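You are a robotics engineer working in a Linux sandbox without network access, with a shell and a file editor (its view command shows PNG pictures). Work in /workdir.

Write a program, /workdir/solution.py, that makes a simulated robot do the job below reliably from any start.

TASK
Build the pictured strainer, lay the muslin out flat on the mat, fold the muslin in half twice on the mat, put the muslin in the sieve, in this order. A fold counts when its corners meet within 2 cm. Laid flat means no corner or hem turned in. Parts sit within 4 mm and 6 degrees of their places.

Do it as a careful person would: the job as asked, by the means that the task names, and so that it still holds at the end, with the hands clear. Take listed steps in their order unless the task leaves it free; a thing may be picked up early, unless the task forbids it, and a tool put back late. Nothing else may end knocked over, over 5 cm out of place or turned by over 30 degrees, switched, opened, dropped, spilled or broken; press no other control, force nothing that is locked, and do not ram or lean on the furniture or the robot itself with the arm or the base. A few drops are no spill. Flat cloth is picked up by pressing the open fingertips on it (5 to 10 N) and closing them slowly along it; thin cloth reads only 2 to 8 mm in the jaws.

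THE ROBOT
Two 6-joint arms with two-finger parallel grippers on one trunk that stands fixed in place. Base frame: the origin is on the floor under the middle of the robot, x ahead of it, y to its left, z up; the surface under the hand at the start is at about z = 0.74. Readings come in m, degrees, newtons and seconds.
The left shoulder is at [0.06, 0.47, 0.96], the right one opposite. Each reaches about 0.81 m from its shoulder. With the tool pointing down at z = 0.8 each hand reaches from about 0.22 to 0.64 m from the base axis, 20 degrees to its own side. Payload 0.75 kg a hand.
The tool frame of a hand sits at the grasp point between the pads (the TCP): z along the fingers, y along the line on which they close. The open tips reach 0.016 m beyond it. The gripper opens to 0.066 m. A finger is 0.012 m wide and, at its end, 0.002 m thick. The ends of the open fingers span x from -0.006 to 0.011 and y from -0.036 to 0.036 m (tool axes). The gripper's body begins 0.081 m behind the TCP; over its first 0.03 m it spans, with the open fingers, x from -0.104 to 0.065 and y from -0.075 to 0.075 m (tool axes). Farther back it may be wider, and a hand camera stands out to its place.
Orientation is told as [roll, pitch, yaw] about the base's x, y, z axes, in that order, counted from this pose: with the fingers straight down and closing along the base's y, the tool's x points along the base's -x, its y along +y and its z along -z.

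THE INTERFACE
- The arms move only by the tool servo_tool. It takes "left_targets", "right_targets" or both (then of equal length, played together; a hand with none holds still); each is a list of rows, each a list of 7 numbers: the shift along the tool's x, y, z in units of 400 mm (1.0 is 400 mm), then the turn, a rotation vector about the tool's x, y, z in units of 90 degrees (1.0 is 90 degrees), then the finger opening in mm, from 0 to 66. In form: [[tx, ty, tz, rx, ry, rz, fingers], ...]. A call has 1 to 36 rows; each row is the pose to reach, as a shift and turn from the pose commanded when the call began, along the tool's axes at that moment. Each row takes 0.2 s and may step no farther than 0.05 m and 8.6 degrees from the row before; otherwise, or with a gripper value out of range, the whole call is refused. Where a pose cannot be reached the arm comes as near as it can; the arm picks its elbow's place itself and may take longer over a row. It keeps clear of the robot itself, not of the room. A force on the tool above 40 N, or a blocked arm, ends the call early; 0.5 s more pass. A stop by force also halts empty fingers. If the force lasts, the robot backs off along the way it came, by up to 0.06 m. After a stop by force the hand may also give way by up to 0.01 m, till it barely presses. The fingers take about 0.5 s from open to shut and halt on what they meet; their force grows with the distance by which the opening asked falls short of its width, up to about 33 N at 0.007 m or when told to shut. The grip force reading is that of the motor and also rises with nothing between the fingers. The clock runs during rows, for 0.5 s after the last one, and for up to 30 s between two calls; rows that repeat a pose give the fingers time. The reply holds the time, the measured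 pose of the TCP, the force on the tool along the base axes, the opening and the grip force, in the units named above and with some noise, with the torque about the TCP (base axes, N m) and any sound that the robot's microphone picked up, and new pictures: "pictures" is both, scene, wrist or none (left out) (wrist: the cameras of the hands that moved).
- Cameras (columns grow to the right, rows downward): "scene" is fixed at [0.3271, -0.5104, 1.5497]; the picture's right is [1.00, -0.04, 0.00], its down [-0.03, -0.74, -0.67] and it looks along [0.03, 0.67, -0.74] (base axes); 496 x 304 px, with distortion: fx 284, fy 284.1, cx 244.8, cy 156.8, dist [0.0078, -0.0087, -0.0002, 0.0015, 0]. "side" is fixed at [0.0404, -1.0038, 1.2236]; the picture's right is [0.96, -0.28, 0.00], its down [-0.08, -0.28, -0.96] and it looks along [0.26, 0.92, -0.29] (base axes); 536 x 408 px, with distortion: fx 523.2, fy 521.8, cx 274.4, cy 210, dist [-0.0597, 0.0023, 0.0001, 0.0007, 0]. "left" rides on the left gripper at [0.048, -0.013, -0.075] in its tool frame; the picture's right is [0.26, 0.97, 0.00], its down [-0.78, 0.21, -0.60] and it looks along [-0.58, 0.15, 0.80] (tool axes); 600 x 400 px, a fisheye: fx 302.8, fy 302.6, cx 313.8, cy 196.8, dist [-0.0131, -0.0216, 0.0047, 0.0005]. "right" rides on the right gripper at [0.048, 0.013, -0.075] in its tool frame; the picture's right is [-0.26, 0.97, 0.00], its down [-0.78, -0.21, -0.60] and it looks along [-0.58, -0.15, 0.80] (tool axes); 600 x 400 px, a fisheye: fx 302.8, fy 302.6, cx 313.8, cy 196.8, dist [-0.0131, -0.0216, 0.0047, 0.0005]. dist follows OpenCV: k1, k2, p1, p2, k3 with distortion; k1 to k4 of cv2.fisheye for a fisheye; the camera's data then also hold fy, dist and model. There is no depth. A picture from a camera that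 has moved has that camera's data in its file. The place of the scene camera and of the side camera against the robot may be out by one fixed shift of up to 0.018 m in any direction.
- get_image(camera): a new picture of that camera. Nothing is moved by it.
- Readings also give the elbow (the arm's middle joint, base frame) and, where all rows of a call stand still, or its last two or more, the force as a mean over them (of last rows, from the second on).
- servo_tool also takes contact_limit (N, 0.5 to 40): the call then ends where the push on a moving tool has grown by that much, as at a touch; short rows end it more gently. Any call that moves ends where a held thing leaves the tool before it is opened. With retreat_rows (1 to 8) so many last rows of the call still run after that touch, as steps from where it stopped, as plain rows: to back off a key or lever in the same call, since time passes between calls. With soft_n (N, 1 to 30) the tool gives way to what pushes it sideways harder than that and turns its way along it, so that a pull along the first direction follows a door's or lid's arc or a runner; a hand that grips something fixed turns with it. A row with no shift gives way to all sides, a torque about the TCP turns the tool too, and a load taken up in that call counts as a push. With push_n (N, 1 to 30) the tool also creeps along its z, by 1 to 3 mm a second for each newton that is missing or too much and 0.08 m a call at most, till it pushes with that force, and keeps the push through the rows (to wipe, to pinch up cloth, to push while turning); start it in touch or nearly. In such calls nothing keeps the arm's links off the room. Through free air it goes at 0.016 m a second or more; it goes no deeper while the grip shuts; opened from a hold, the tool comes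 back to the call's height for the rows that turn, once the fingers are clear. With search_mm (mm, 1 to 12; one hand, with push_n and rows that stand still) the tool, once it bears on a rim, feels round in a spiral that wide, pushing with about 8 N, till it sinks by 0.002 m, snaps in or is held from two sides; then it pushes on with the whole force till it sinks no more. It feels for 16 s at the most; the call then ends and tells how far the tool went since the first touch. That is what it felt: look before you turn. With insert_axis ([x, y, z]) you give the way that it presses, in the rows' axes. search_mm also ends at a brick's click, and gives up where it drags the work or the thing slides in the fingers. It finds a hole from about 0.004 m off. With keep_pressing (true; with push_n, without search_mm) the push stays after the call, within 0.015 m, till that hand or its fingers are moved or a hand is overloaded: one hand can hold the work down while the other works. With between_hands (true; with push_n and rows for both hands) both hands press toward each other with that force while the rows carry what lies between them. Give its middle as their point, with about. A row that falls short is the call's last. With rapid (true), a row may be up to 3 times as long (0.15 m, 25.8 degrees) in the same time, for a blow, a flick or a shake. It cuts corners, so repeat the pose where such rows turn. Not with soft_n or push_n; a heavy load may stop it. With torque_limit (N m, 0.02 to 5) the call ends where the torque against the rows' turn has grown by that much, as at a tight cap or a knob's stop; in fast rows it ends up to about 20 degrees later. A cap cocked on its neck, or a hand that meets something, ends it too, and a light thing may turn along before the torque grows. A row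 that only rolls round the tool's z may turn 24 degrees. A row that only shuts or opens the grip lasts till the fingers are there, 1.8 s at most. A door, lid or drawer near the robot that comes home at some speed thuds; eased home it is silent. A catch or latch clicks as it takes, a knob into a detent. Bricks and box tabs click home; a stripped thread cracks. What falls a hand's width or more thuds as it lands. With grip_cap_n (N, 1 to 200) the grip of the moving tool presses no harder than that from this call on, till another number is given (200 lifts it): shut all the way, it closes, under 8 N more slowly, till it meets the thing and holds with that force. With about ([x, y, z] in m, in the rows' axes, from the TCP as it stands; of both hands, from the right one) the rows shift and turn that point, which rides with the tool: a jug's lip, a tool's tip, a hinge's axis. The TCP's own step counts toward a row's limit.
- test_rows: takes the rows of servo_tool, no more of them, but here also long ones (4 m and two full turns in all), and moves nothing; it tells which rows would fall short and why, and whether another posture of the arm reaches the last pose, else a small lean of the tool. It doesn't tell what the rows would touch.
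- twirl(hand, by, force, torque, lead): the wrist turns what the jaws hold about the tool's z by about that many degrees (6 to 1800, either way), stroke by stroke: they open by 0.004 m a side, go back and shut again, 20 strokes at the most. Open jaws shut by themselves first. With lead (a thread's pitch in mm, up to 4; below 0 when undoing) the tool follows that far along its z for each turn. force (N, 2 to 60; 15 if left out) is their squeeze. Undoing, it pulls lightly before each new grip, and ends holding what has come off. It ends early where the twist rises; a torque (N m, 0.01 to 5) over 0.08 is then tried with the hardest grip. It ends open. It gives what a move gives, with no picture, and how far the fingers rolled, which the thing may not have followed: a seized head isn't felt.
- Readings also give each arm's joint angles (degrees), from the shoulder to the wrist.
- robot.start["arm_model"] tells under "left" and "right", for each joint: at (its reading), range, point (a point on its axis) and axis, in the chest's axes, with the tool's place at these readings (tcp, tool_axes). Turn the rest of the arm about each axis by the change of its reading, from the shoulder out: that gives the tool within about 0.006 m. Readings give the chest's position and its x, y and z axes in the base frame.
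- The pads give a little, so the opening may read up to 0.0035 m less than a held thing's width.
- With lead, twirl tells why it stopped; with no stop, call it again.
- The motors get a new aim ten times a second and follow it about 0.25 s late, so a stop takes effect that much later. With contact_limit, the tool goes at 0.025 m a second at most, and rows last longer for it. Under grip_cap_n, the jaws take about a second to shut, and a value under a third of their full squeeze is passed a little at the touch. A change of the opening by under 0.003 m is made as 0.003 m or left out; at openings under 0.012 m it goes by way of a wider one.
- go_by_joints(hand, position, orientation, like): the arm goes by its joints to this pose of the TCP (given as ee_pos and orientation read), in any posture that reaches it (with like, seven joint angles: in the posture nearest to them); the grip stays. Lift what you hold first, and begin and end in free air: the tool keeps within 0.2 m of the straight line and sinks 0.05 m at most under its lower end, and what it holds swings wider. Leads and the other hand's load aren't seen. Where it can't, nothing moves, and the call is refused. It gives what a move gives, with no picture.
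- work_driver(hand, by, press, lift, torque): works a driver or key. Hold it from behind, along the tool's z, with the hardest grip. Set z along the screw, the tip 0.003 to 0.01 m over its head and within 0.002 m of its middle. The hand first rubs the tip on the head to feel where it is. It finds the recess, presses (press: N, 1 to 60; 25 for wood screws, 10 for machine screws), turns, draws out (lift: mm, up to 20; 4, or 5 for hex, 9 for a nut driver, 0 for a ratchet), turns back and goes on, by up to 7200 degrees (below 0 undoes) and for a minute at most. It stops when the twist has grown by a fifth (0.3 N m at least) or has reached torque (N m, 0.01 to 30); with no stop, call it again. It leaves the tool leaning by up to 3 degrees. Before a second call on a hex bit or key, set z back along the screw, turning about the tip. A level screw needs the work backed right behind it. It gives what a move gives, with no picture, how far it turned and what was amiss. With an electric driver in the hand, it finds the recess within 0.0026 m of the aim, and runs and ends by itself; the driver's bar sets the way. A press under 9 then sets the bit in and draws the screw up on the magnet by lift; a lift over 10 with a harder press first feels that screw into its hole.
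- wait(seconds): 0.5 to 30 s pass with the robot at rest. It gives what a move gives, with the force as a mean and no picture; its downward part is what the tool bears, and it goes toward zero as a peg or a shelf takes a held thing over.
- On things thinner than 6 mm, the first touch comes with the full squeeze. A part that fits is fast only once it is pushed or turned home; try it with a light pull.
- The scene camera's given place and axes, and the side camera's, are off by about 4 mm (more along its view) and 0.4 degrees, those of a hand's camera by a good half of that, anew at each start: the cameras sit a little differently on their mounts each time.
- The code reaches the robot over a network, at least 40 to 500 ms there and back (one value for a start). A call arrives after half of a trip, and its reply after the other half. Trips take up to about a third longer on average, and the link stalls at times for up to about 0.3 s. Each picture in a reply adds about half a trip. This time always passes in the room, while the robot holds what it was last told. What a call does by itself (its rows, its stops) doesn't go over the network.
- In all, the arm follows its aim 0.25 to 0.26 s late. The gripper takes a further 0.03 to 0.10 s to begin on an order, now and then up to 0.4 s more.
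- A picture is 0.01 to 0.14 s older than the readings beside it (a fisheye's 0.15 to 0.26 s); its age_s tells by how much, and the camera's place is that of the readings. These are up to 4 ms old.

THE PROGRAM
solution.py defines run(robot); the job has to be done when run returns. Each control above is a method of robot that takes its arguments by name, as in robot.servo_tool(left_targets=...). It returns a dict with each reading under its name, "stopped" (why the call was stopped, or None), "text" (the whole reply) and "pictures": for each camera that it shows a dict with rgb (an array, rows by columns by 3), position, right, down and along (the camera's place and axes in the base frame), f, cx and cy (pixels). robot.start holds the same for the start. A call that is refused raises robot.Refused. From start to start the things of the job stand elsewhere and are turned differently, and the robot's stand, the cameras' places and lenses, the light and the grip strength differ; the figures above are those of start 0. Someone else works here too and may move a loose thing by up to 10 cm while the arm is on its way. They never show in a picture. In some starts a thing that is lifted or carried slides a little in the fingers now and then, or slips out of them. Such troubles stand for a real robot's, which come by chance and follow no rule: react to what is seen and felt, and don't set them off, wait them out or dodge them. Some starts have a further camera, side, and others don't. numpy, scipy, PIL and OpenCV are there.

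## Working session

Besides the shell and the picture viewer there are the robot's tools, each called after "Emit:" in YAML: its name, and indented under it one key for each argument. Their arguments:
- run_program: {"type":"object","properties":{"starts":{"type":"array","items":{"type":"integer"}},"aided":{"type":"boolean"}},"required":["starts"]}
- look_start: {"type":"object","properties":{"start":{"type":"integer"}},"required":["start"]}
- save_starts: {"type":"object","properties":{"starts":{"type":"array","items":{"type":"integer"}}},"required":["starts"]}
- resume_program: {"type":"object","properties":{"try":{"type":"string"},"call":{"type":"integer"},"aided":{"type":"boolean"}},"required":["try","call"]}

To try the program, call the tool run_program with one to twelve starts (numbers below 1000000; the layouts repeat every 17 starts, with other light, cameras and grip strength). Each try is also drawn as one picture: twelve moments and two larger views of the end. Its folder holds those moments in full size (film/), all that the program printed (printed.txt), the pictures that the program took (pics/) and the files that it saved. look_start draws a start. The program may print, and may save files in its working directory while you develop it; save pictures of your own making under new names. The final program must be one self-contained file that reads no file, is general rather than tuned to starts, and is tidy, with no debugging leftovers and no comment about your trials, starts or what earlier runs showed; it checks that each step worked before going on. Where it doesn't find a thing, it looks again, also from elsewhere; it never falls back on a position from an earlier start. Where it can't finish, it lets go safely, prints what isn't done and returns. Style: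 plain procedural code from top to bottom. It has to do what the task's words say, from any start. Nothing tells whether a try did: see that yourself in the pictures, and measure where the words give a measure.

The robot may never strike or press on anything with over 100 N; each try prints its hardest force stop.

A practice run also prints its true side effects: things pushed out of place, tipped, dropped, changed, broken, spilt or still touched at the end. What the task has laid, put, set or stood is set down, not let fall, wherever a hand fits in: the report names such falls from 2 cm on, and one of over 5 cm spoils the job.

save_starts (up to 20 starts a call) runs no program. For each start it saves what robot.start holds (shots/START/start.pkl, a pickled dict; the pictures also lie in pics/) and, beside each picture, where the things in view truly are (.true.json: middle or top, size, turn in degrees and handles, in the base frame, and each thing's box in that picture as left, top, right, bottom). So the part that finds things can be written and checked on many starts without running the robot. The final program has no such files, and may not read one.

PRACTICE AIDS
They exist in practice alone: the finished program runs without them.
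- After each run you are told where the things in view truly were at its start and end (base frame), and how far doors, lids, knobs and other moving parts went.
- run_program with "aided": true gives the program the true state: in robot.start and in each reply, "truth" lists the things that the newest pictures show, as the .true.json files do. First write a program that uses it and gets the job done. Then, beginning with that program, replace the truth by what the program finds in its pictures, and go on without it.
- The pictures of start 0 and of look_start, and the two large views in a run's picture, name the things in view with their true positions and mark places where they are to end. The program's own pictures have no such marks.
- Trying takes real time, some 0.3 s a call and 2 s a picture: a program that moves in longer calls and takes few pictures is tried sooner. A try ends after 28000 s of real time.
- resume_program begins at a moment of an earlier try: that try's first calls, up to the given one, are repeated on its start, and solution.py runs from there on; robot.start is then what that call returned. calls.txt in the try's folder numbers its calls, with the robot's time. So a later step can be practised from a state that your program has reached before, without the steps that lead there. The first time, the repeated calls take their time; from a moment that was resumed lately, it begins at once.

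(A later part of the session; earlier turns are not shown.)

```bash
cd /workdir && wc -l src/*.py && cat src/70_fold.py
```

```text
   101 src/10_geom.py
   262 src/20_arm.py
   175 src/30_vision.py
   105 src/35_filter.py
   161 src/40_space.py
    51 src/45_map.py
   130 src/50_things.py
   145 src/52_find.py
   279 src/55_build.py
   188 src/60_cloth.py
   192 src/63_pinch.py
   210 src/65_handle.py
   377 src/70_fold.py
    88 src/80_main.py
  2464 total


# ---------------------------------------------------------------- folding
# Layers cannot be told apart in a picture, so a corner is only seen while it juts out from the others.
# A fold's end is told by its lowest corner, the way in which the top layer was laid, and the way out to its side.

MIDDLE_RIDGE = (0.001, 0.057, 0.029, 0.0)
END_SCOOPS = [(-0.008, tab, tab, 0.0027) for tab in (0.027, 0.033, 0.036)]
STAGGER, OVERLAP, END_INSET = 0.042, 0.011, 0.045
# Where the top layer is to end (ahead, aside), how far off it may be, and how far inside its corner it is drawn back.
FIRST_FOLD = {"left": ((0.002, 0.001), (0.004, 0.007), (0.04, 0.027)),
              "right": ((-0.001, -0.005), (0.006, 0.007), (0.04, 0.027))}
SECOND_FOLD = ((0.003, -0.001), (0.005, 0.008), (0.007, 0.014))


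def fold_ends(cloth, toward):
    """The two corners that lie behind and the two that lie ahead in this direction, in matching order."""
    turned = (np.roll(corners_of(cloth), -k, 0) for k in range(4))
    a, b, c, d = max(turned, key=lambda own: unit(own[2] - own[1] + own[3] - own[0]) @ toward)
    return np.array([a, b]), np.array([d, c])


def look_at_ends(w, ends):
    """Look straight down on these ends, and note the muslin's points at each: ahead of its corner, and out to its side."""
    options = [{hand: watch_pose(w, hand, end["corner"], SIDES[hand] * turn, 0.24) for hand, end in ends.items()}
               for turn in (0.0, -0.5, 0.5, -1.0)]
    options = [poses for poses in options if all(T is not None for T in poses.values())]
    if not options:
        raise GiveUp("cannot look at the fold")
    poses = max(options, key=lambda poses: min(clearance(w, poses), 0.02))
    for tasks in in_turns(w, [{"hand": hand, "pose": T} for hand, T in poses.items()]):
        park_others(w, tasks)
        for view in watch(w, {hand: poses[hand] for hand in tasks}):
            end = ends[view["hand"]]
            local = (MAP_XY - end["corner"][:2]) @ np.c_[end["way"], end["aside"]][:2]
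            cells = tidy(np.all(cloth_cells(w, view), 0), 1, 1) & np.all((local > -0.045) & (local < 0.05), 2)
            pieces = cv2.connectedComponents(cells)[1]
            inner = pieces[(cells > 0) & np.all(local < 0, 2)]
            end["points"] = local[pieces == np.bincount(inner).argmax()] if len(inner) > 20 else np.full((1, 2), -0.045)
            corner_map(w, view, end)  # DEV


def foremost_corner(end):
    """Where the foremost layer's corner lies: how far ahead of the end's corner, and out to its side."""
    ahead, aside = end["points"].T
    front = np.percentile(ahead[aside > aside.max() - 0.035], 99.5)
    return front, np.percentile(aside[ahead > front - np.clip(front - 0.003, 0.006, 0.016)], 99)


def beyond(end, ahead, aside):
    return end["corner"] + ahead * end["way"] + aside * end["aside"]


def true_up(w, ends):
    """Draw the top layer out until it shows at these ends, and then to its place; tell whether it lies there."""
    corrections = {}
    for turn in range(8):
        look_at_ends(w, ends)
        drags = []
        for hand, end in ends.items():
            corner, (place, leeway, inset) = np.array(foremost_corner(end)), end["wanted"]
            print("overhang", hand, (corner * 1e3).round(1))  # DEV
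            if corner.min() < -0.035:
                return False
            if corner[0] < 0.0055 and hand not in corrections:
                behind = max(0.043 - 0.007 * turn, 0.02)
                drags.append((beyond(end, *corner - (behind, 0.027)), 0.012 * end["way"] + 0.002 * end["aside"], end["way"]))
                continue
            back, out = max(corner[0] - place[0], 0.0), corner[1] - place[1]
            extra = 0.002 * min(corrections.setdefault(hand, 0), 2)
            if back > leeway[0] + extra or abs(out) > leeway[1] + extra:
                corrections[hand] += 1
                shift = -back * end["way"] - (out + 6 * inset[0] * back) * end["aside"]
                drags.append((beyond(end, *corner - inset), shift, end["way"]))
        if not drags or max(corrections.values(), default=0) > 3:
            return not drags
        drag(w, drags)
    return False


def strip_places(w, trail):
    """Places for the middle of the doubled muslin; the best leave the left hand upright and on the mat for what follows."""
    along, costs = np.cross(UP, trail), []
    for ahead, aside in itertools.product(np.arange(-0.01, 0.035, 0.01), np.arange(-0.04, 0.005, 0.01)):
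        middle = place_of(w, "mat")[:3, 3] + ahead * trail + aside * along
        loose, moved = middle - 0.06 * trail + 0.13 * along, middle - 0.06 * trail - 0.12 * along
        scoop = at_tip(tool_axes(bearing(along - trail) - np.pi / 2, 0.0, -0.1), loose + 0.01 * (trail - along))
        shortfalls = (0.026 - on_mat_by(w, loose), 0.01 - on_mat_by(w, moved), -0.01 - on_mat_by(w, moved + 0.12 * trail),
                      0.016 - room_left(arm_balls(w, "left", scoop)[3:], w["blocks"].values()),
                      np.linalg.norm((moved + END_INSET * trail - w["left"]["points"][1])[:2]) - 0.585)
        costs.append((np.sum(np.maximum(shortfalls, 0) ** 2) + 0.02 * (ahead ** 2 + aside ** 2), middle))
    return [middle for _, middle in sorted(costs, key=lambda option: option[0])]


def middle_routes(w, hand, middle, spoke, way, trail, end):
    """Ways for a hand to lift a point of the fold line, swing round and trail both halves down: (grasp, poses)."""
    swing = wrap(bearing(trail) - bearing(way))
    stages = [(middle + (end - 0.18 * trail - middle) * share + 0.145 * UP, share) for share in np.linspace(0, 1, 4)]
    stages += [(end - behind * trail + height * UP, 1.0) for behind, height in ((0.135, 0.1), (0.045, 0.04), (0.0, 0.008))]
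    found = []
    for grasp in grasps_at(w, hand, middle + spoke - MIDDLE_RIDGE[2] * way, way, MIDDLE_RIDGE):
        yaw, route = split_turn(w[hand], grasp["pose"])[2], []
        for point, share in stages:
            T = hold_pose(w, hand, point + rot(UP * swing * share) @ (spoke + 0.0015 * unit(spoke)), yaw + swing * share)
            if T is None or abs(split_turn(w[hand], T)[2] - yaw - swing * share) > 1:
                break
            route.append(T)
        else:
            found.append((grasp, route))
    return found


def plan_first_fold(w, cloth):
    """Both hands' grasps and routes, and the way they trail the muslin; or None."""
    behind, ahead = fold_ends(cloth, heading(yaw_of(lay_frame(w))))
    way = unit((ahead - behind).sum(0))
    right, left = sorted((behind + ahead) / 2 - STAGGER / 2 * way, key=lambda point: point[1])
    for turn, choice in ((-0.7, 0), (-0.55, 0), (-0.7, 4), (-0.4, 0), (-0.55, 10)):
        trail = heading(turn)
        end = strip_places(w, trail)[choice] + 0.058 * trail
        for reach in ((0.36, -0.36), (0.4, -0.4), (0.39, -0.43), (0.36, -0.45), (0.3, -0.3)):
            options = [middle_routes(w, hand, (left + right) / 2, own * (left - right), way, trail, end)
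                       for hand, own in zip(HANDS, reach)]
            for both in sorted(itertools.product(*options), key=lambda both: both[0][0]["cost"] + both[1][0]["cost"]):
                grasps, routes = (dict(zip(HANDS, own)) for own in zip(*both))
                if tightest(w, {hand: grasps[hand]["pose"] for hand in HANDS}, routes) > 0.004:
                    print("fold plan", turn, choice, reach, ((end - 0.058 * trail - place_of(w, "mat")[:3, 3]) @ np.c_[trail, np.cross(UP, trail)] * 1e3).round(), [np.degrees(split_turn(w[h], T)).round() for h in HANDS for T in (grasps[h]["pose"], routes[h][3], routes[h][-1])])  # DEV
                    return grasps, routes, trail
    return None


def find_lower_corners(w, ends):
    """Move the ends' corners to those of the lower layer, which juts out; tell whether they are a hem's length apart."""
    look_at_ends(w, ends)
    choices = []
    for end in ends.values():
        ahead, aside = foremost_corner(end)
        widest = end["points"][end["points"][:, 0] > ahead - 0.022, 1].max()
        choices.append([(0.0, beyond(end, ahead, aside)), (0.004, beyond(end, ahead, widest))])
    miss, first, second = min(((abs(np.linalg.norm(a - b) - SIDE) + doubt_a + doubt_b, a, b)
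                               for (doubt_a, a), (doubt_b, b) in itertools.product(*choices)), key=lambda option: option[0])
    for end, corner in zip(ends.values(), (first, second)):
        end["corner"] = corner
    return miss < 0.02


def fold_first(w, cloth):
    """Lift the flat muslin along its middle line, trail it down and true it up. Give the fold's ends if its corners meet."""
    plan = plan_first_fold(w, cloth)
    if plan is None:
        lay_anew(w, cloth, True)
        return None
    grasps, routes, way = plan
    begin_fold(w, 1, -grasps["left"]["way"], 1); w["_way"] = w["open_side"] = -way  # DEV
    if not pinch(w, grasps):
        return None
    carry(w, {hand: routes[hand][:4] for hand in HANDS}, 0.025)
    held = carry(w, {hand: routes[hand][4:] for hand in HANDS}, 0.018)
    w["held_at"] = [tip_of(tool(w, hand)) for hand in HANDS]
    let_go(w, dict.fromkeys(HANDS, way), 0.024)
    cloth = search_cloth(w)
    closed, hem = fold_ends(cloth, -way)
    lengths, corners = (closed - hem) @ way, corners_of(cloth)
    print("lengths", lengths)  # DEV
    if not held or np.abs(lengths - 0.135).max() > 0.03:
        return None
    draw_corners_out(w, cloth, corners, (bluntness(cloth) > 0.013) & ((corners - cloth["middle"]) @ way < 0))
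    ends = {hand: {"corner": hem[k], "way": -way, "aside": unit(hem[k] - hem[1 - k]), "wanted": FIRST_FOLD[hand],
                   "short": 0.028 + np.clip(0.8 * (lengths[k] - 0.133), -0.012, 0.015)}
            for hand, k in zip(HANDS, np.argsort(-hem[:, 1]))}
    if not find_lower_corners(w, ends):
        return None
    print("lower", np.linalg.norm(ends["left"]["corner"] - ends["right"]["corner"]), [(h, e["corner"].round(4), round(e["short"] * 1e3)) for h, e in ends.items()]); ends_state(w, ends)  # DEV
    drag(w, [(beyond(end, -0.035 - end["short"], -0.028), (end["short"] + 0.012) * (0.06 * end["aside"] - way), way)
             for end in ends.values()])
    if not true_up(w, ends):
        return None
    cloth_state(w, "trued")  # DEV
    drag(w, [(beyond(end, -0.011, -0.013), np.zeros(3), end["way"]) for end in ends.values()], 5.0)
    return ends


def scoops_at(w, cloth, point, way, style):
    """The left hand's ways to scoop up all layers near a point."""
    return [grasp for grasp in edge_grasps(w, "left", cloth, point, way, style) if grasp["style"] == style]


def turning_route(w, grasp, start, goal):
    """How far back the fingers can point, and the poses that turn the muslin's point `start` over onto `goal`; or None."""
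    way, first = unit(goal - start), tip_of(grasp["held"])
    span = goal - start + (OVERLAP - 2 * (first - start) @ way) * way
    twist = 2 * wrap(bearing(way) - bearing(grasp["way"]))
    hinge = np.cross(UP, rot(UP * twist) @ grasp["way"])
    for back in np.arange(0.6, -0.65, -0.1):
        route = [at_tip(rot(hinge * back * share) @ rot(UP * twist * share) @ grasp["held"][:3, :3],
                        first + span * (1 - np.cos(np.pi * share)) / 2
                        + UP * (0.008 * share + 0.38 * (span @ way) * np.sin(np.pi * share)))
                 for share in np.linspace(0.1, 1.0, 10)]
        if all(fits(w, "left", T, 0.003) for T in [shifted(route[-1], 0.03 * way)] + route[::-1]):
            return back, route
    return None


def layer_left(w, grasp):
    """Whether the left hand's camera still sees muslin lying where this scoop has lifted it from."""
    cloth, seen = cloth_cells(w, look(w, "left"))
    middle = tip_of(grasp["held"]) - (0.25 * grasp["style"][2] + 0.005) * grasp["way"]
    zone = seen & covered(upright(*middle, bearing(grasp["way"])), 0.009, 0.02)
    print("zone", zone.sum(), (cloth & zone).sum())  # DEV
    return (cloth & zone).sum() > 0.4 * zone.sum()


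def lift_all_layers(w, grasp, route):
    """Scoop up the muslin's edge and lift it along the route; put it back if it slips or a layer stays behind."""
    if not pinch(w, {"left": grasp}, again=False):
        return False
    held = carry(w, {"left": route}, 0.014)
    cloth_state(w, "lifted")  # DEV
    if held and not layer_left(w, grasp):
        return True
    carry(w, {"left": route[-2::-1] + [raised(grasp["held"], 0.005)]}, 0.014)
    let_go(w, {"left": -grasp["way"]}, grasp["style"][2])
    return False


def plan_second_fold(w, cloth, ends, style):
    """The best way for the left hand to scoop up one end of the doubled muslin and turn it over, or None."""
    corners = {hand: beyond(end, *np.percentile(end["points"], 99.7, axis=0)) for hand, end in ends.items()}
    plans = []
    for cost, (moved, resting) in enumerate((HANDS[::-1], HANDS)):
        start, goal = corners[moved], corners[resting]
        way = unit(goal - start)
        across = np.cross(way, np.cross(way, ends[moved]["way"]))
        for skew in (0.0, 0.25, 0.5):
            for grasp in scoops_at(w, cloth, start + END_INSET * across, np.cos(skew) * way + np.sin(skew) * across, style):
                if found := turning_route(w, grasp, start, goal - 0.005 * across):
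                    plans.append({"cost": cost + grasp["cost"] + 4 * skew ** 2 - 1.5 * found[0], "grasp": grasp,
                                  "back": found[0], "route": found[1],
                                  "end": {"corner": goal, "way": way, "aside": -across, "wanted": SECOND_FOLD}})
    return min(plans, key=lambda plan: plan["cost"], default=None)


def fold_second(w, ends):
    """Turn one end of the doubled muslin over onto the other; tell whether the corners were seen to meet."""
    for style in END_SCOOPS:
        look_at_ends(w, ends)
        cloth = search_cloth(w)
        plan = plan_second_fold(w, cloth, ends, style) if has_folds(cloth, 1) else None
        if plan is None:
            return False
        route, end = plan["route"], plan["end"]
        print("turn", plan["grasp"]["style"], round(plan["back"], 2), round(plan["cost"], 2), end["way"].round(1)); begin_fold(w, 2, end["way"], end["corner"])  # DEV
        if lift_all_layers(w, plan["grasp"], route[:3]):
            break
    else:
        return False
    held = carry(w, {"left": route[3:]}, 0.014)
    settle(w, "left", route[-1], 0.003, TIP, 1)
    print("turned", miss_of(w, "left", route[-1], TIP) * 1e3, w["left"]["opening"]); cloth_state(w, "down")  # DEV
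    level = at_tip(rot(np.cross(end["way"], UP) * max(plan["back"], 0)) @ route[-1][:3, :3], tip_of(route[-1]) - 0.002 * UP)
    let_go(w, {"left": end["way"]}, style[2] + 0.006, poses={"left": level}, opening=20.0)
    cloth_state(w, "released")  # DEV
    w.update(held_at=[end["corner"]], let_go_at=end["corner"], folded_twice=held)
    return held and true_up(w, {hand_at(w, end["corner"]): end})


# ---------------------------------------------------------------- into the sieve

SIEVE_DEPTH, SIEVE_INSIDE = 0.028, 0.079
PACKET_SCOOPS = [(-0.008, tab, tab, 0.0042) for tab in (0.04, 0.048, 0.034)]
PACKET_INSET = 0.045


def sieve_route(w, grasp, middle):
    """The left hand's poses that take the hanging muslin over the sieve and trail it in, and how far they swing it; or None."""
    sieve, first, routes = place_of(w, "sieve"), tip_of(grasp["held"]), []
    floor, first_yaw = sieve[:3, 3] - UP * SIEVE_DEPTH, split_turn(w["left"], grasp["held"])[2]
    for inward in (heading(yaw_of(sieve) + k * np.pi / 2) for k in range(4)):
        swing = wrap(bearing(inward) - bearing(grasp["way"]))
        end = floor + rot(UP * swing) @ (first - middle) * [1, 1, 0] - 0.003 * inward
        points = [end + behind * inward + height * UP for behind, height in
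                  ((0.062, 0.16), (0.066, 0.1), (0.078, 0.085), (0.042, 0.055), (0.012, 0.026), (0.0, 0.009))]
        route = [hold_pose(w, "left", np.r_[(first + 0.1 * grasp["way"])[:2], points[0][2]], first_yaw)]
        route += [hold_pose(w, "left", point, first_yaw + swing, margin=-1.0) for point in points]
        if all(T is not None for T in route) and all(abs(split_turn(w["left"], T)[2] - first_yaw - swing) < 1 for T in route[1:]):
            routes.append((abs(swing) + 4 * tilt_of(route[-1] @ pose(DOWN)), route, swing))
    return min(routes, key=lambda option: option[0])[1:] if routes else None


def plan_carry(w, cloth, style):
    """How the left hand scoops up the folded muslin by a loose edge and takes it to the sieve; or None."""
    corners = corners_of(cloth)
    loose, *neighbours, _ = sorted(corners, key=lambda corner: np.linalg.norm(corner - w["held_at"][0]))
    grasps = [grasp for along, inward in itertools.permutations(unit(neighbours - loose))
              for grasp in scoops_at(w, cloth, loose + PACKET_INSET * along, inward, style)]
    for grasp in sorted(grasps, key=lambda grasp: grasp["cost"]):
        found, yaw = sieve_route(w, grasp, corners.mean(0)), split_turn(w["left"], grasp["held"])[2]
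        lift = [hold_pose(w, "left", tip_of(grasp["held"]) + ahead * grasp["way"] + height * UP, yaw)
                for ahead, height in ((0.008, 0.03), (0.04, 0.065))]
        if found is not None and all(T is not None for T in lift):
            print("carry", grasp["style"], grasp["way"].round(1), round(grasp["cost"], 2), np.degrees(split_turn(w["left"], grasp["pose"])).round(), np.degrees(split_turn(w["left"], found[0][-1])).round())  # DEV
            turn = rot(UP * found[1])
            return {"grasp": grasp, "lift": lift, "route": found[0], "way": -turn @ grasp["way"],
                    "loose": turn @ (loose - corners.mean(0))}
    return None


def press_corners(w, plan):
    """Stroke down the loose corners of the muslin that this plan has laid in the sieve."""
    floor, way = place_of(w, "sieve")[:3, 3] - UP * SIEVE_DEPTH, plan["way"]
    T = at_tip(plan["route"][-1][:3, :3], floor + 0.64 * plan["loose"] + 0.009 * UP)
    move(w, "left", shifted(T, 0.05 * UP - 0.03 * way), grip=0.0)
    move(w, "left", shifted(T, 0.015 * UP - 0.022 * way), shifted(T, 0.006 * UP - 0.002 * way), step=0.01)
    touch_down(w, {"left": T})
    rise(w, ["left"], 0.07)


def look_into_sieve(w):
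    """The points of the sieve's floor that muslin covers, their share of it, and the share of its rim under muslin."""
    sieve = place_of(w, "sieve")
    view = without_surroundings(w, view_of(w, sieve[:3, 3], 0.5, 0.3), sieve[2, 3] + 0.01)
    colour, seen = overhead(view, sieve[2, 3] - SIEVE_DEPTH + 0.008)
    floor = seen & covered(sieve, SIEVE_INSIDE, SIEVE_INSIDE)
    mesh, white = np.percentile(colour[floor, 0], [12, 97])
    least = max(0.4 * mesh + 0.6 * white, 1.2 * mesh)
    cloth = (tidy(colour[..., 0] > least, 4, 0) > 0) & floor
    colour, seen = overhead(view, sieve[2, 3])
    rim = seen & covered(sieve, 0.0855, 0.0855) & ~covered(sieve, 0.0815, 0.0815)
    on_rim = (colour[..., 0] > least) & (colour[..., 0] > 0.88 * colour[..., 1]) & rim
    print("in sieve", round(cloth.sum() / floor.sum(), 2), round(on_rim.sum() / max(rim.sum(), 1), 3), mesh, white, floor.sum())  # DEV
    return MAP_XY[cloth], cloth.sum() / floor.sum(), on_rim.sum() / max(rim.sum(), 1)


def fetch_from_sieve(w, points):
    """Take the muslin, which covers these points, out of the sieve and back to the mat."""
    sieve = place_of(w, "sieve")
    inner = points[np.linalg.norm(points - sieve[:2, 3], axis=1) < 0.035]
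    spot = np.r_[inner.mean(0) if len(inner) else sieve[:2, 3], sieve[2, 3] - SIEVE_DEPTH + 0.008]
    T = hold_pose(w, "left", spot, outward(w, "left", spot), margin=-1.0)
    route = None if T is None else trail_route(w, "left", T)
    if route is None:
        raise GiveUp("the muslin lies badly in the sieve")
    trail_out(w, {"hand": "left", "way": unit(T[:3, 1] * [1, 1, 0]), "style": RIDGE, "pose": T, "held": T}, route)


def put_in_sieve(w):
    """Scoop up the folded muslin by a loose edge and lay it in the sieve; tell whether it is seen to lie there."""
    recheck(w, "sieve")
    for style in PACKET_SCOOPS:
        cloth = search_cloth(w)
        plan = plan_carry(w, cloth, style) if has_folds(cloth, 2) else None
        if plan is None:
            return False
        if lift_all_layers(w, plan["grasp"], plan["lift"]):
            break
    else:
        return False
    route = plan["route"]
    held = carry(w, {"left": route[:1]}, 0.025) and carry(w, {"left": route[1:2]}, 0.025)
    cloth_state(w, "hanging")  # DEV
    if held:
        carry(w, {"left": route[2:]}, 0.012)
    cloth_state(w, "down")  # DEV
    regain_aims(w, ["left"])
    set_grips(w, ["left"], 20.0)
    ahead = shifted(tool(w, "left"), 0.026 * plan["way"])
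    move(w, "left", ahead, raised(ahead, 0.055), grip=24.0, step=0.012)
    cloth_state(w, "laid")  # DEV
    if held:
        press_corners(w, plan)
    points, on_floor, on_rim = look_into_sieve(w)
    cloth_state(w, "end")  # DEV
    if 0.45 < on_floor < 0.8 and on_rim < 0.015:
        return True
    if on_floor > 0.15:
        fetch_from_sieve(w, points)
    return False
```

```bash
cd /workdir && cat src/63_pinch.py src/80_main.py
```

```text
# ---------------------------------------------------------------- pinching the muslin
# A style tells where the outer and the inner finger start and where they meet, counted inward from the muslin's edge,
# and how much lower the outer one stands. A scoop sweeps the outer finger along the mat against the inner one, and
# takes all layers by a short tab; a ridge has both fingers on the cloth, and gathers its top layer alone.

SCOOP, RIDGE = (-0.007, 0.021, 0.021, 0.0016), (0.006, 0.048, 0.027, 0.0)
PINCH_PUSH, HEM_INSET = 7.0, 0.008


def level_pose(w, hand, spot, yaw, tilt):
    """The most upright pose with both fingertips on the spot, tipped by the rotation vector `tilt`, and its cost; or None."""
    for pitch in sorted(np.radians(np.arange(-50, 51, 5)), key=abs):
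        T = raised(at_tip(rot(tilt) @ tool_axes(yaw, pitch), spot), 0.006 * abs(np.sin(pitch)))
        if fits(w, hand, T, 0.006) and fits(w, hand, raised(T, 0.04), 0.006):
            return (pitch / 0.6) ** 2 + 0.1 * wrap(yaw - outward(w, hand, spot)) ** 2, T
    return None


def grasps_at(w, hand, edge, way, style):
    """The ways for a hand to pinch in this style from the edge point inward along `way`: its poses open and shut."""
    outer, inner, meet, lower = style
    spot = edge + (outer + inner) / 2 * way
    spot[2] = (MAT_TOP if on_mat_by(w, edge + inner * way) > 0 else TABLE) + 0.001
    level = (on_mat_by(w, edge + outer * way) > 0) == (spot[2] > MAT_TOP)
    tilt = np.cross(way, UP) * lower / (inner - outer) * (1.0 if level else 0.4)
    return [{"hand": hand, "cost": cost + 0.5 * (lower > 0.002 and not level), "way": way, "style": style, "pose": T,
             "held": shifted(T, (meet - (outer + inner) / 2) * way)}
            for cost, T in filter(None, (level_pose(w, hand, spot, bearing(way) + flip, tilt) for flip in (-np.pi / 2, np.pi / 2)))]


def closing_pose(grasp, opening):
    """The pose at this opening. On several layers the tool tips as it closes, so that the outer finger stays on the mat."""
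    T, lower = between(grasp["held"], grasp["pose"], opening / opening_for(grasp)), 1000 * grasp["style"][3]
    tilt = min(lower / max(opening, 1.0), 0.2) - lower / opening_for(grasp) if lower > 2 else 0.0
    return at_tip(rot(np.cross(grasp["way"], UP) * tilt) @ T[:3, :3], tip_of(T))


def on_one_level(w, edge, way, style):
    """Whether the mat's edge leaves the fingers free to close in this style."""
    outer, inner = (on_mat_by(w, edge + far * way) for far in style[:2])
    return max(outer, inner) < -0.006 or inner > 0.006 and outer > (0.001 if style[0] > 0 else -0.016)


def edge_grasps(w, hand, cloth, point, way, style):
    """The ways for a hand to pinch the muslin's edge near a point, closing along `way`."""
    for aside in sorted(np.arange(-0.024, 0.025, 0.002), key=abs):
        track = [point + aside * np.cross(UP, way) + far * way for far in np.arange(-0.01, 0.02, 0.001)]
        edge = next((spot for spot in track if depth_in(cloth, spot) > 0.0005), None)
        if edge is None or depth_in(cloth, edge + style[1] * way) < HEM_INSET:
            continue
        for extra, own in enumerate([style] + [(*np.add(RIDGE[:3], deeper), 0.0) for deeper in np.arange(0.0, 0.035, 0.006)]):
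            if on_one_level(w, edge, way, own):
                return [dict(grasp, cost=grasp["cost"] + 20 * abs(aside) + 0.6 * extra + (extra > 0))
                        for grasp in grasps_at(w, hand, edge, way, own)]
        break
    return []


def widened(grasp):
    """The grasp to try where this one came up empty."""
    outer, inner, meet, lower = grasp["style"]
    more = min(0.012 if outer < 0 else 0.016, 0.065 - (inner - outer))
    out, along = (0.15 * more, 0.85 * more) if outer < 0 else (more / 2, 0.0)
    style, way = (outer - out, inner + more - out, meet + along, lower), grasp["way"]
    axes = rot(np.cross(way, UP) * (lower / (inner - outer + more) - lower / (inner - outer))) @ grasp["pose"][:3, :3]
    return dict(grasp, style=style, pose=at_tip(axes, tip_of(grasp["pose"]) + (more / 2 - out) * way),
                held=at_tip(axes, tip_of(grasp["held"]) + along * way))


def opening_for(grasp):
    return 1000 * (grasp["style"][1] - grasp["style"][0])


def holds_cloth(w, hand):
    return w[hand]["opening"] > 0.0008


def close_on_cloth(w, grasps):
    """Press the open fingertips down, close them slowly, and lift a little."""
    touch_down(w, {hand: grasp["pose"] for hand, grasp in grasps.items()})
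    press(w, PINCH_PUSH, {hand: [opening_for(grasp)] for hand, grasp in grasps.items()})
    for h, g in grasps.items(): print('pressed', h, g["style"], miss_of(w, h, g["pose"], TIP) * 1e3, w[h]['force'], np.degrees(split_turn(w[h], g["pose"])).round())  # DEV
    goals, grips = {}, {}
    for hand, grasp in grasps.items():
        grips[hand] = [*np.linspace(opening_for(grasp), 13.0, 6), 0.0, 0.0, 0.0]
        sunk = miss_of(w, hand, grasp["pose"], TIP)[2]
        goals[hand] = [raised(closing_pose(grasp, grip), sunk) for grip in grips[hand][1:7]]
    if not move_hands(w, goals, step=0.012, grip=grips, forces=dict.fromkeys(grasps, -PINCH_PUSH * UP)):
        press(w, PINCH_PUSH, dict.fromkeys(grasps, [0.0] * 2))
    for h, g in grasps.items(): print('shut', h, w[h]['opening'], miss_of(w, h, g["held"], TIP) * 1e3, w[h]['force'])  # DEV
    for _ in range(3):
        if move_hands(w, {hand: [raised(grasp["held"], 0.025)] for hand, grasp in grasps.items()}, step=0.012, grip=0.0):
            break
    print('lifted', [w[h]['opening'] for h in grasps])  # DEV
    regain_aims(w, grasps)


def in_turns(w, tasks):
    """Deal out tasks, each a dict with its hand and pose: two at a time where there is room for both hands."""
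    tasks = list(tasks)
    while tasks:
        first = tasks.pop(0)
        partners = [k for k, task in enumerate(tasks) if task["hand"] != first["hand"]
                    and clearance(w, {own["hand"]: own["pose"] for own in (first, task)}) > 0.005]
        yield {task["hand"]: task for task in [first] + [tasks.pop(k) for k in partners[:1]]}


def park_others(w, hands):
    for hand in HANDS:
        if hand not in hands and np.linalg.norm(miss_of(w, hand, park(w, hand))) > 0.03:
            travel(w, {hand: park(w, hand)})


def come_over(w, poses, grips):
    """Bring these hands down to just above their poses, with the other one out of the way."""
    park_others(w, poses)
    travel(w, {hand: raised(T, 0.08) for hand, T in poses.items()}, {hand: [raised(T, 0.014)] for hand, T in poses.items()},
           grip=grips, learn=True)


def pinch(w, grasps, again=True):
    """Take the muslin with these grasps, and again with wider ones where they come up empty; tell whether all hold it."""
    come_over(w, {hand: grasp["pose"] for hand, grasp in grasps.items()},
              {hand: [opening_for(grasp)] for hand, grasp in grasps.items()})
    close_on_cloth(w, grasps)
    empty = {hand: widened(grasp) for hand, grasp in grasps.items() if not holds_cloth(w, hand)}
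    if again and empty and clearance(w, {hand: grasp["pose"] for hand, grasp in empty.items()}) > 0:
        grasps.update(empty)
        move_hands(w, {hand: [raised(grasp["pose"], 0.016)] for hand, grasp in empty.items()},
                   grip={hand: [opening_for(grasp)] for hand, grasp in empty.items()})
        close_on_cloth(w, empty)
    if all(holds_cloth(w, hand) for hand in grasps):
        return True
    w["missed_at"] += [tip_of(grasp["held"]) for hand, grasp in grasps.items() if not holds_cloth(w, hand)]
    move_hands(w, {hand: [raised(grasp["held"], 0.003)] for hand, grasp in grasps.items()}, step=0.012)
    let_go(w, {hand: -grasp["way"] for hand, grasp in grasps.items()})
    return False


def carry(w, routes, step):
    """Take the muslin along the routes; if it slips, go on with what is still held. Tell whether it all arrived."""
    if not move_hands(w, routes, step=step) and any(holds_cloth(w, hand) for hand in routes):
        regain_aims(w, routes)
        move_hands(w, {hand: route[-1:] for hand, route in routes.items()}, step=step)
    return all(holds_cloth(w, hand) for hand in routes)


def let_go(w, aways, stroke=0.03, force=0.0, poses=None, opening=16.0):
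    """Open the fingers and stroke them off the muslin, each hand its own way, so that the tab it held lies down."""
    poses = poses or {hand: tool(w, hand) for hand in aways}
    w["let_go_at"] = np.mean([tip_of(T) for T in poses.values()], 0)
    set_grips(w, aways, min(opening, 16.0))
    ends = {}
    for hand, away in aways.items():
        steps = [shifted(poses[hand], share * stroke * away) for share in (1.0, 0.75, 0.5, 0.25, 0.0)]
        ends[hand] = next((T for T in steps if fits(w, hand, T, 0.002)), steps[-1])
    for goals, options in (({hand: [T] for hand, T in ends.items()}, {"step": 0.008, "forces": dict.fromkeys(ends, -force * UP)}),
                           ({hand: [raised(T, 0.07)] for hand, T in ends.items()}, {})):
        for _ in range(3):
            if move_hands(w, goals, grip=opening, **options):
                break
        print("stroked", *[(h, miss_of(w, h, goals[h][0], TIP) * 1e3, w[h]["force"]) for h in goals]) if options else 0  # DEV


def hand_at(w, point):
    return "left" if point[1] > place_of(w, "mat")[1, 3] else "right"


def drag_task(w, point, shift, along):
    """The nearer hand's pose to draw this point by the shift, its fingers' broad side along `along`; or None."""
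    for hand in sorted(HANDS, key=lambda hand: hand != hand_at(w, point)):
        way = outward(w, hand, point)
        for yaw in (way + wrap(bearing(along) - way, np.pi), way):
            T = hold_pose(w, hand, point + shift / 2, yaw, margin=0.015)
            if T is not None:
                return {"hand": hand, "pose": shifted(T, 0.002 * UP - shift / 2), "shift": shift}
    return None


def drag(w, drags, push=3.0):
    """Press the shut fingertips on each point and draw it along; a drag is given as to `drag_task`."""
    for tasks in in_turns(w, filter(None, (drag_task(w, *own) for own in drags))):
        poses = {hand: task["pose"] for hand, task in tasks.items()}
        come_over(w, poses, dict.fromkeys(tasks, [0.0]))
        touch_down(w, poses)
        goals = {hand: [shifted(tool(w, hand), task["shift"])] for hand, task in tasks.items()}
        move_hands(w, goals, step=0.005, forces={hand: push * (0.7 * unit(task["shift"]) - UP) for hand, task in tasks.items()})
        for h in tasks: print("dragged", h, (tasks[h]["shift"] * 1e3).round(), (miss_of(w, h, goals[h][0], TIP) * 1e3).round(1), w[h]["force"][2])  # DEV
        rise(w, tasks, 0.04)
        cloth_state(w, "dragged")  # DEV


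# ---------------------------------------------------------------- the job

STEPS = ["build the strainer", "lay the muslin out flat", "fold it in half twice", "put it in the sieve"]


def touch_mat(w, hands):
    frame = lay_frame(w)
    feel_height(w, {hand: hold_pose(w, hand, apply(frame, [-0.03, SIDES[hand] * 0.1, 0.0]), yaw_of(frame)) for hand in hands}, MAT_TOP)


def turn_to_mat(w):
    """Calibrate both arms on the mat, by sight and by touch."""
    for name in ["dish", "can", *POSTS]:
        w["blocks"].pop(name, None)
    w["cloth_limit"] = footprint("base", place_of(w, "base"))[:, 1].min()
    recheck(w, "mat", 0.36)
    middle = place_of(w, "mat")[:3, 3]
    for turn, distance, least in ((1.0, 0.33, 0.55), (-1.75, 0.4, 0.42)):
        poses = {hand: watch_pose(w, hand, middle, SIDES[hand] * turn, distance, least) for hand in HANDS}
        for view in watch(w, {hand: T for hand, T in poses.items() if T is not None}):
            observe(w, view, "mat", mat_shape)
    touch_mat(w, HANDS)


def serve_muslin(w):
    """Lay the muslin out, fold it twice and put it in the sieve; begin again wherever a step is seen to have failed."""
    for _ in range(6):
        w["left to do"] = STEPS[1:]
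        cloth = lay_flat(w)
        print("FLAT")  # DEV
        w["left to do"] = STEPS[2:]
        ends = fold_first(w, cloth)
        if ends and fold_second(w, ends):
            print("FOLDED")  # DEV
            w["left to do"] = STEPS[3:]
            if put_in_sieve(w):
                w["left to do"] = []
                return
        print("AGAIN")  # DEV
    raise GiveUp("the folds do not come out true")


def restore_mat(w, home):
    """Slide the bare mat back if handling the muslin has shifted it."""
    for push in (9.0, 15.0):
        recheck(w, "mat", 0.36)
        middle = place_of(w, "mat")[:3, 3]
        print("mat off", (home - middle) * 1e3)  # DEV
        if np.linalg.norm(home - middle) < 0.03:
            break
        drag(w, [(middle, (home - middle) * [1, 1, 0], home - middle)], push)


def stand_clear(w):
    """Set down what a hand may still hold, and take both hands out of the way."""
    regain_aims(w, HANDS)
    for hand in HANDS:
        if w[hand]["grip"] == 0 and holds_cloth(w, hand):
            T = tool(w, hand)
            move(w, hand, raised(T, MAT_TOP + 0.003 - tip_of(T)[2]), step=0.01, contact_limit=12.0)
            regain_aims(w, [hand])
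            set_grips(w, [hand], 1000 * w[hand]["opening"] + 16)
            rise(w, [hand], 0.08)
    travel(w, {hand: park(w, hand) for hand in HANDS})


def run(robot):
    w = new_world(robot)
    w["left to do"] = STEPS
    try:
        regain_aims(w, HANDS)
        survey(w)
        touch_mat(w, ["left"])
        build_strainer(w)
        w["left to do"] = STEPS[1:]
        turn_to_mat(w)
        home = place_of(w, "mat")[:3, 3]
        serve_muslin(w)
        restore_mat(w, home)
    except (GiveUp, robot.Refused) as trouble:
        print("Stopped:", trouble)
    try:
        stand_clear(w)
    except (GiveUp, robot.Refused) as trouble:
        print("The hands could not be parked:", trouble)
    print("Not done: " + "; ".join(w["left to do"]) if w["left to do"] else "Done.")
```

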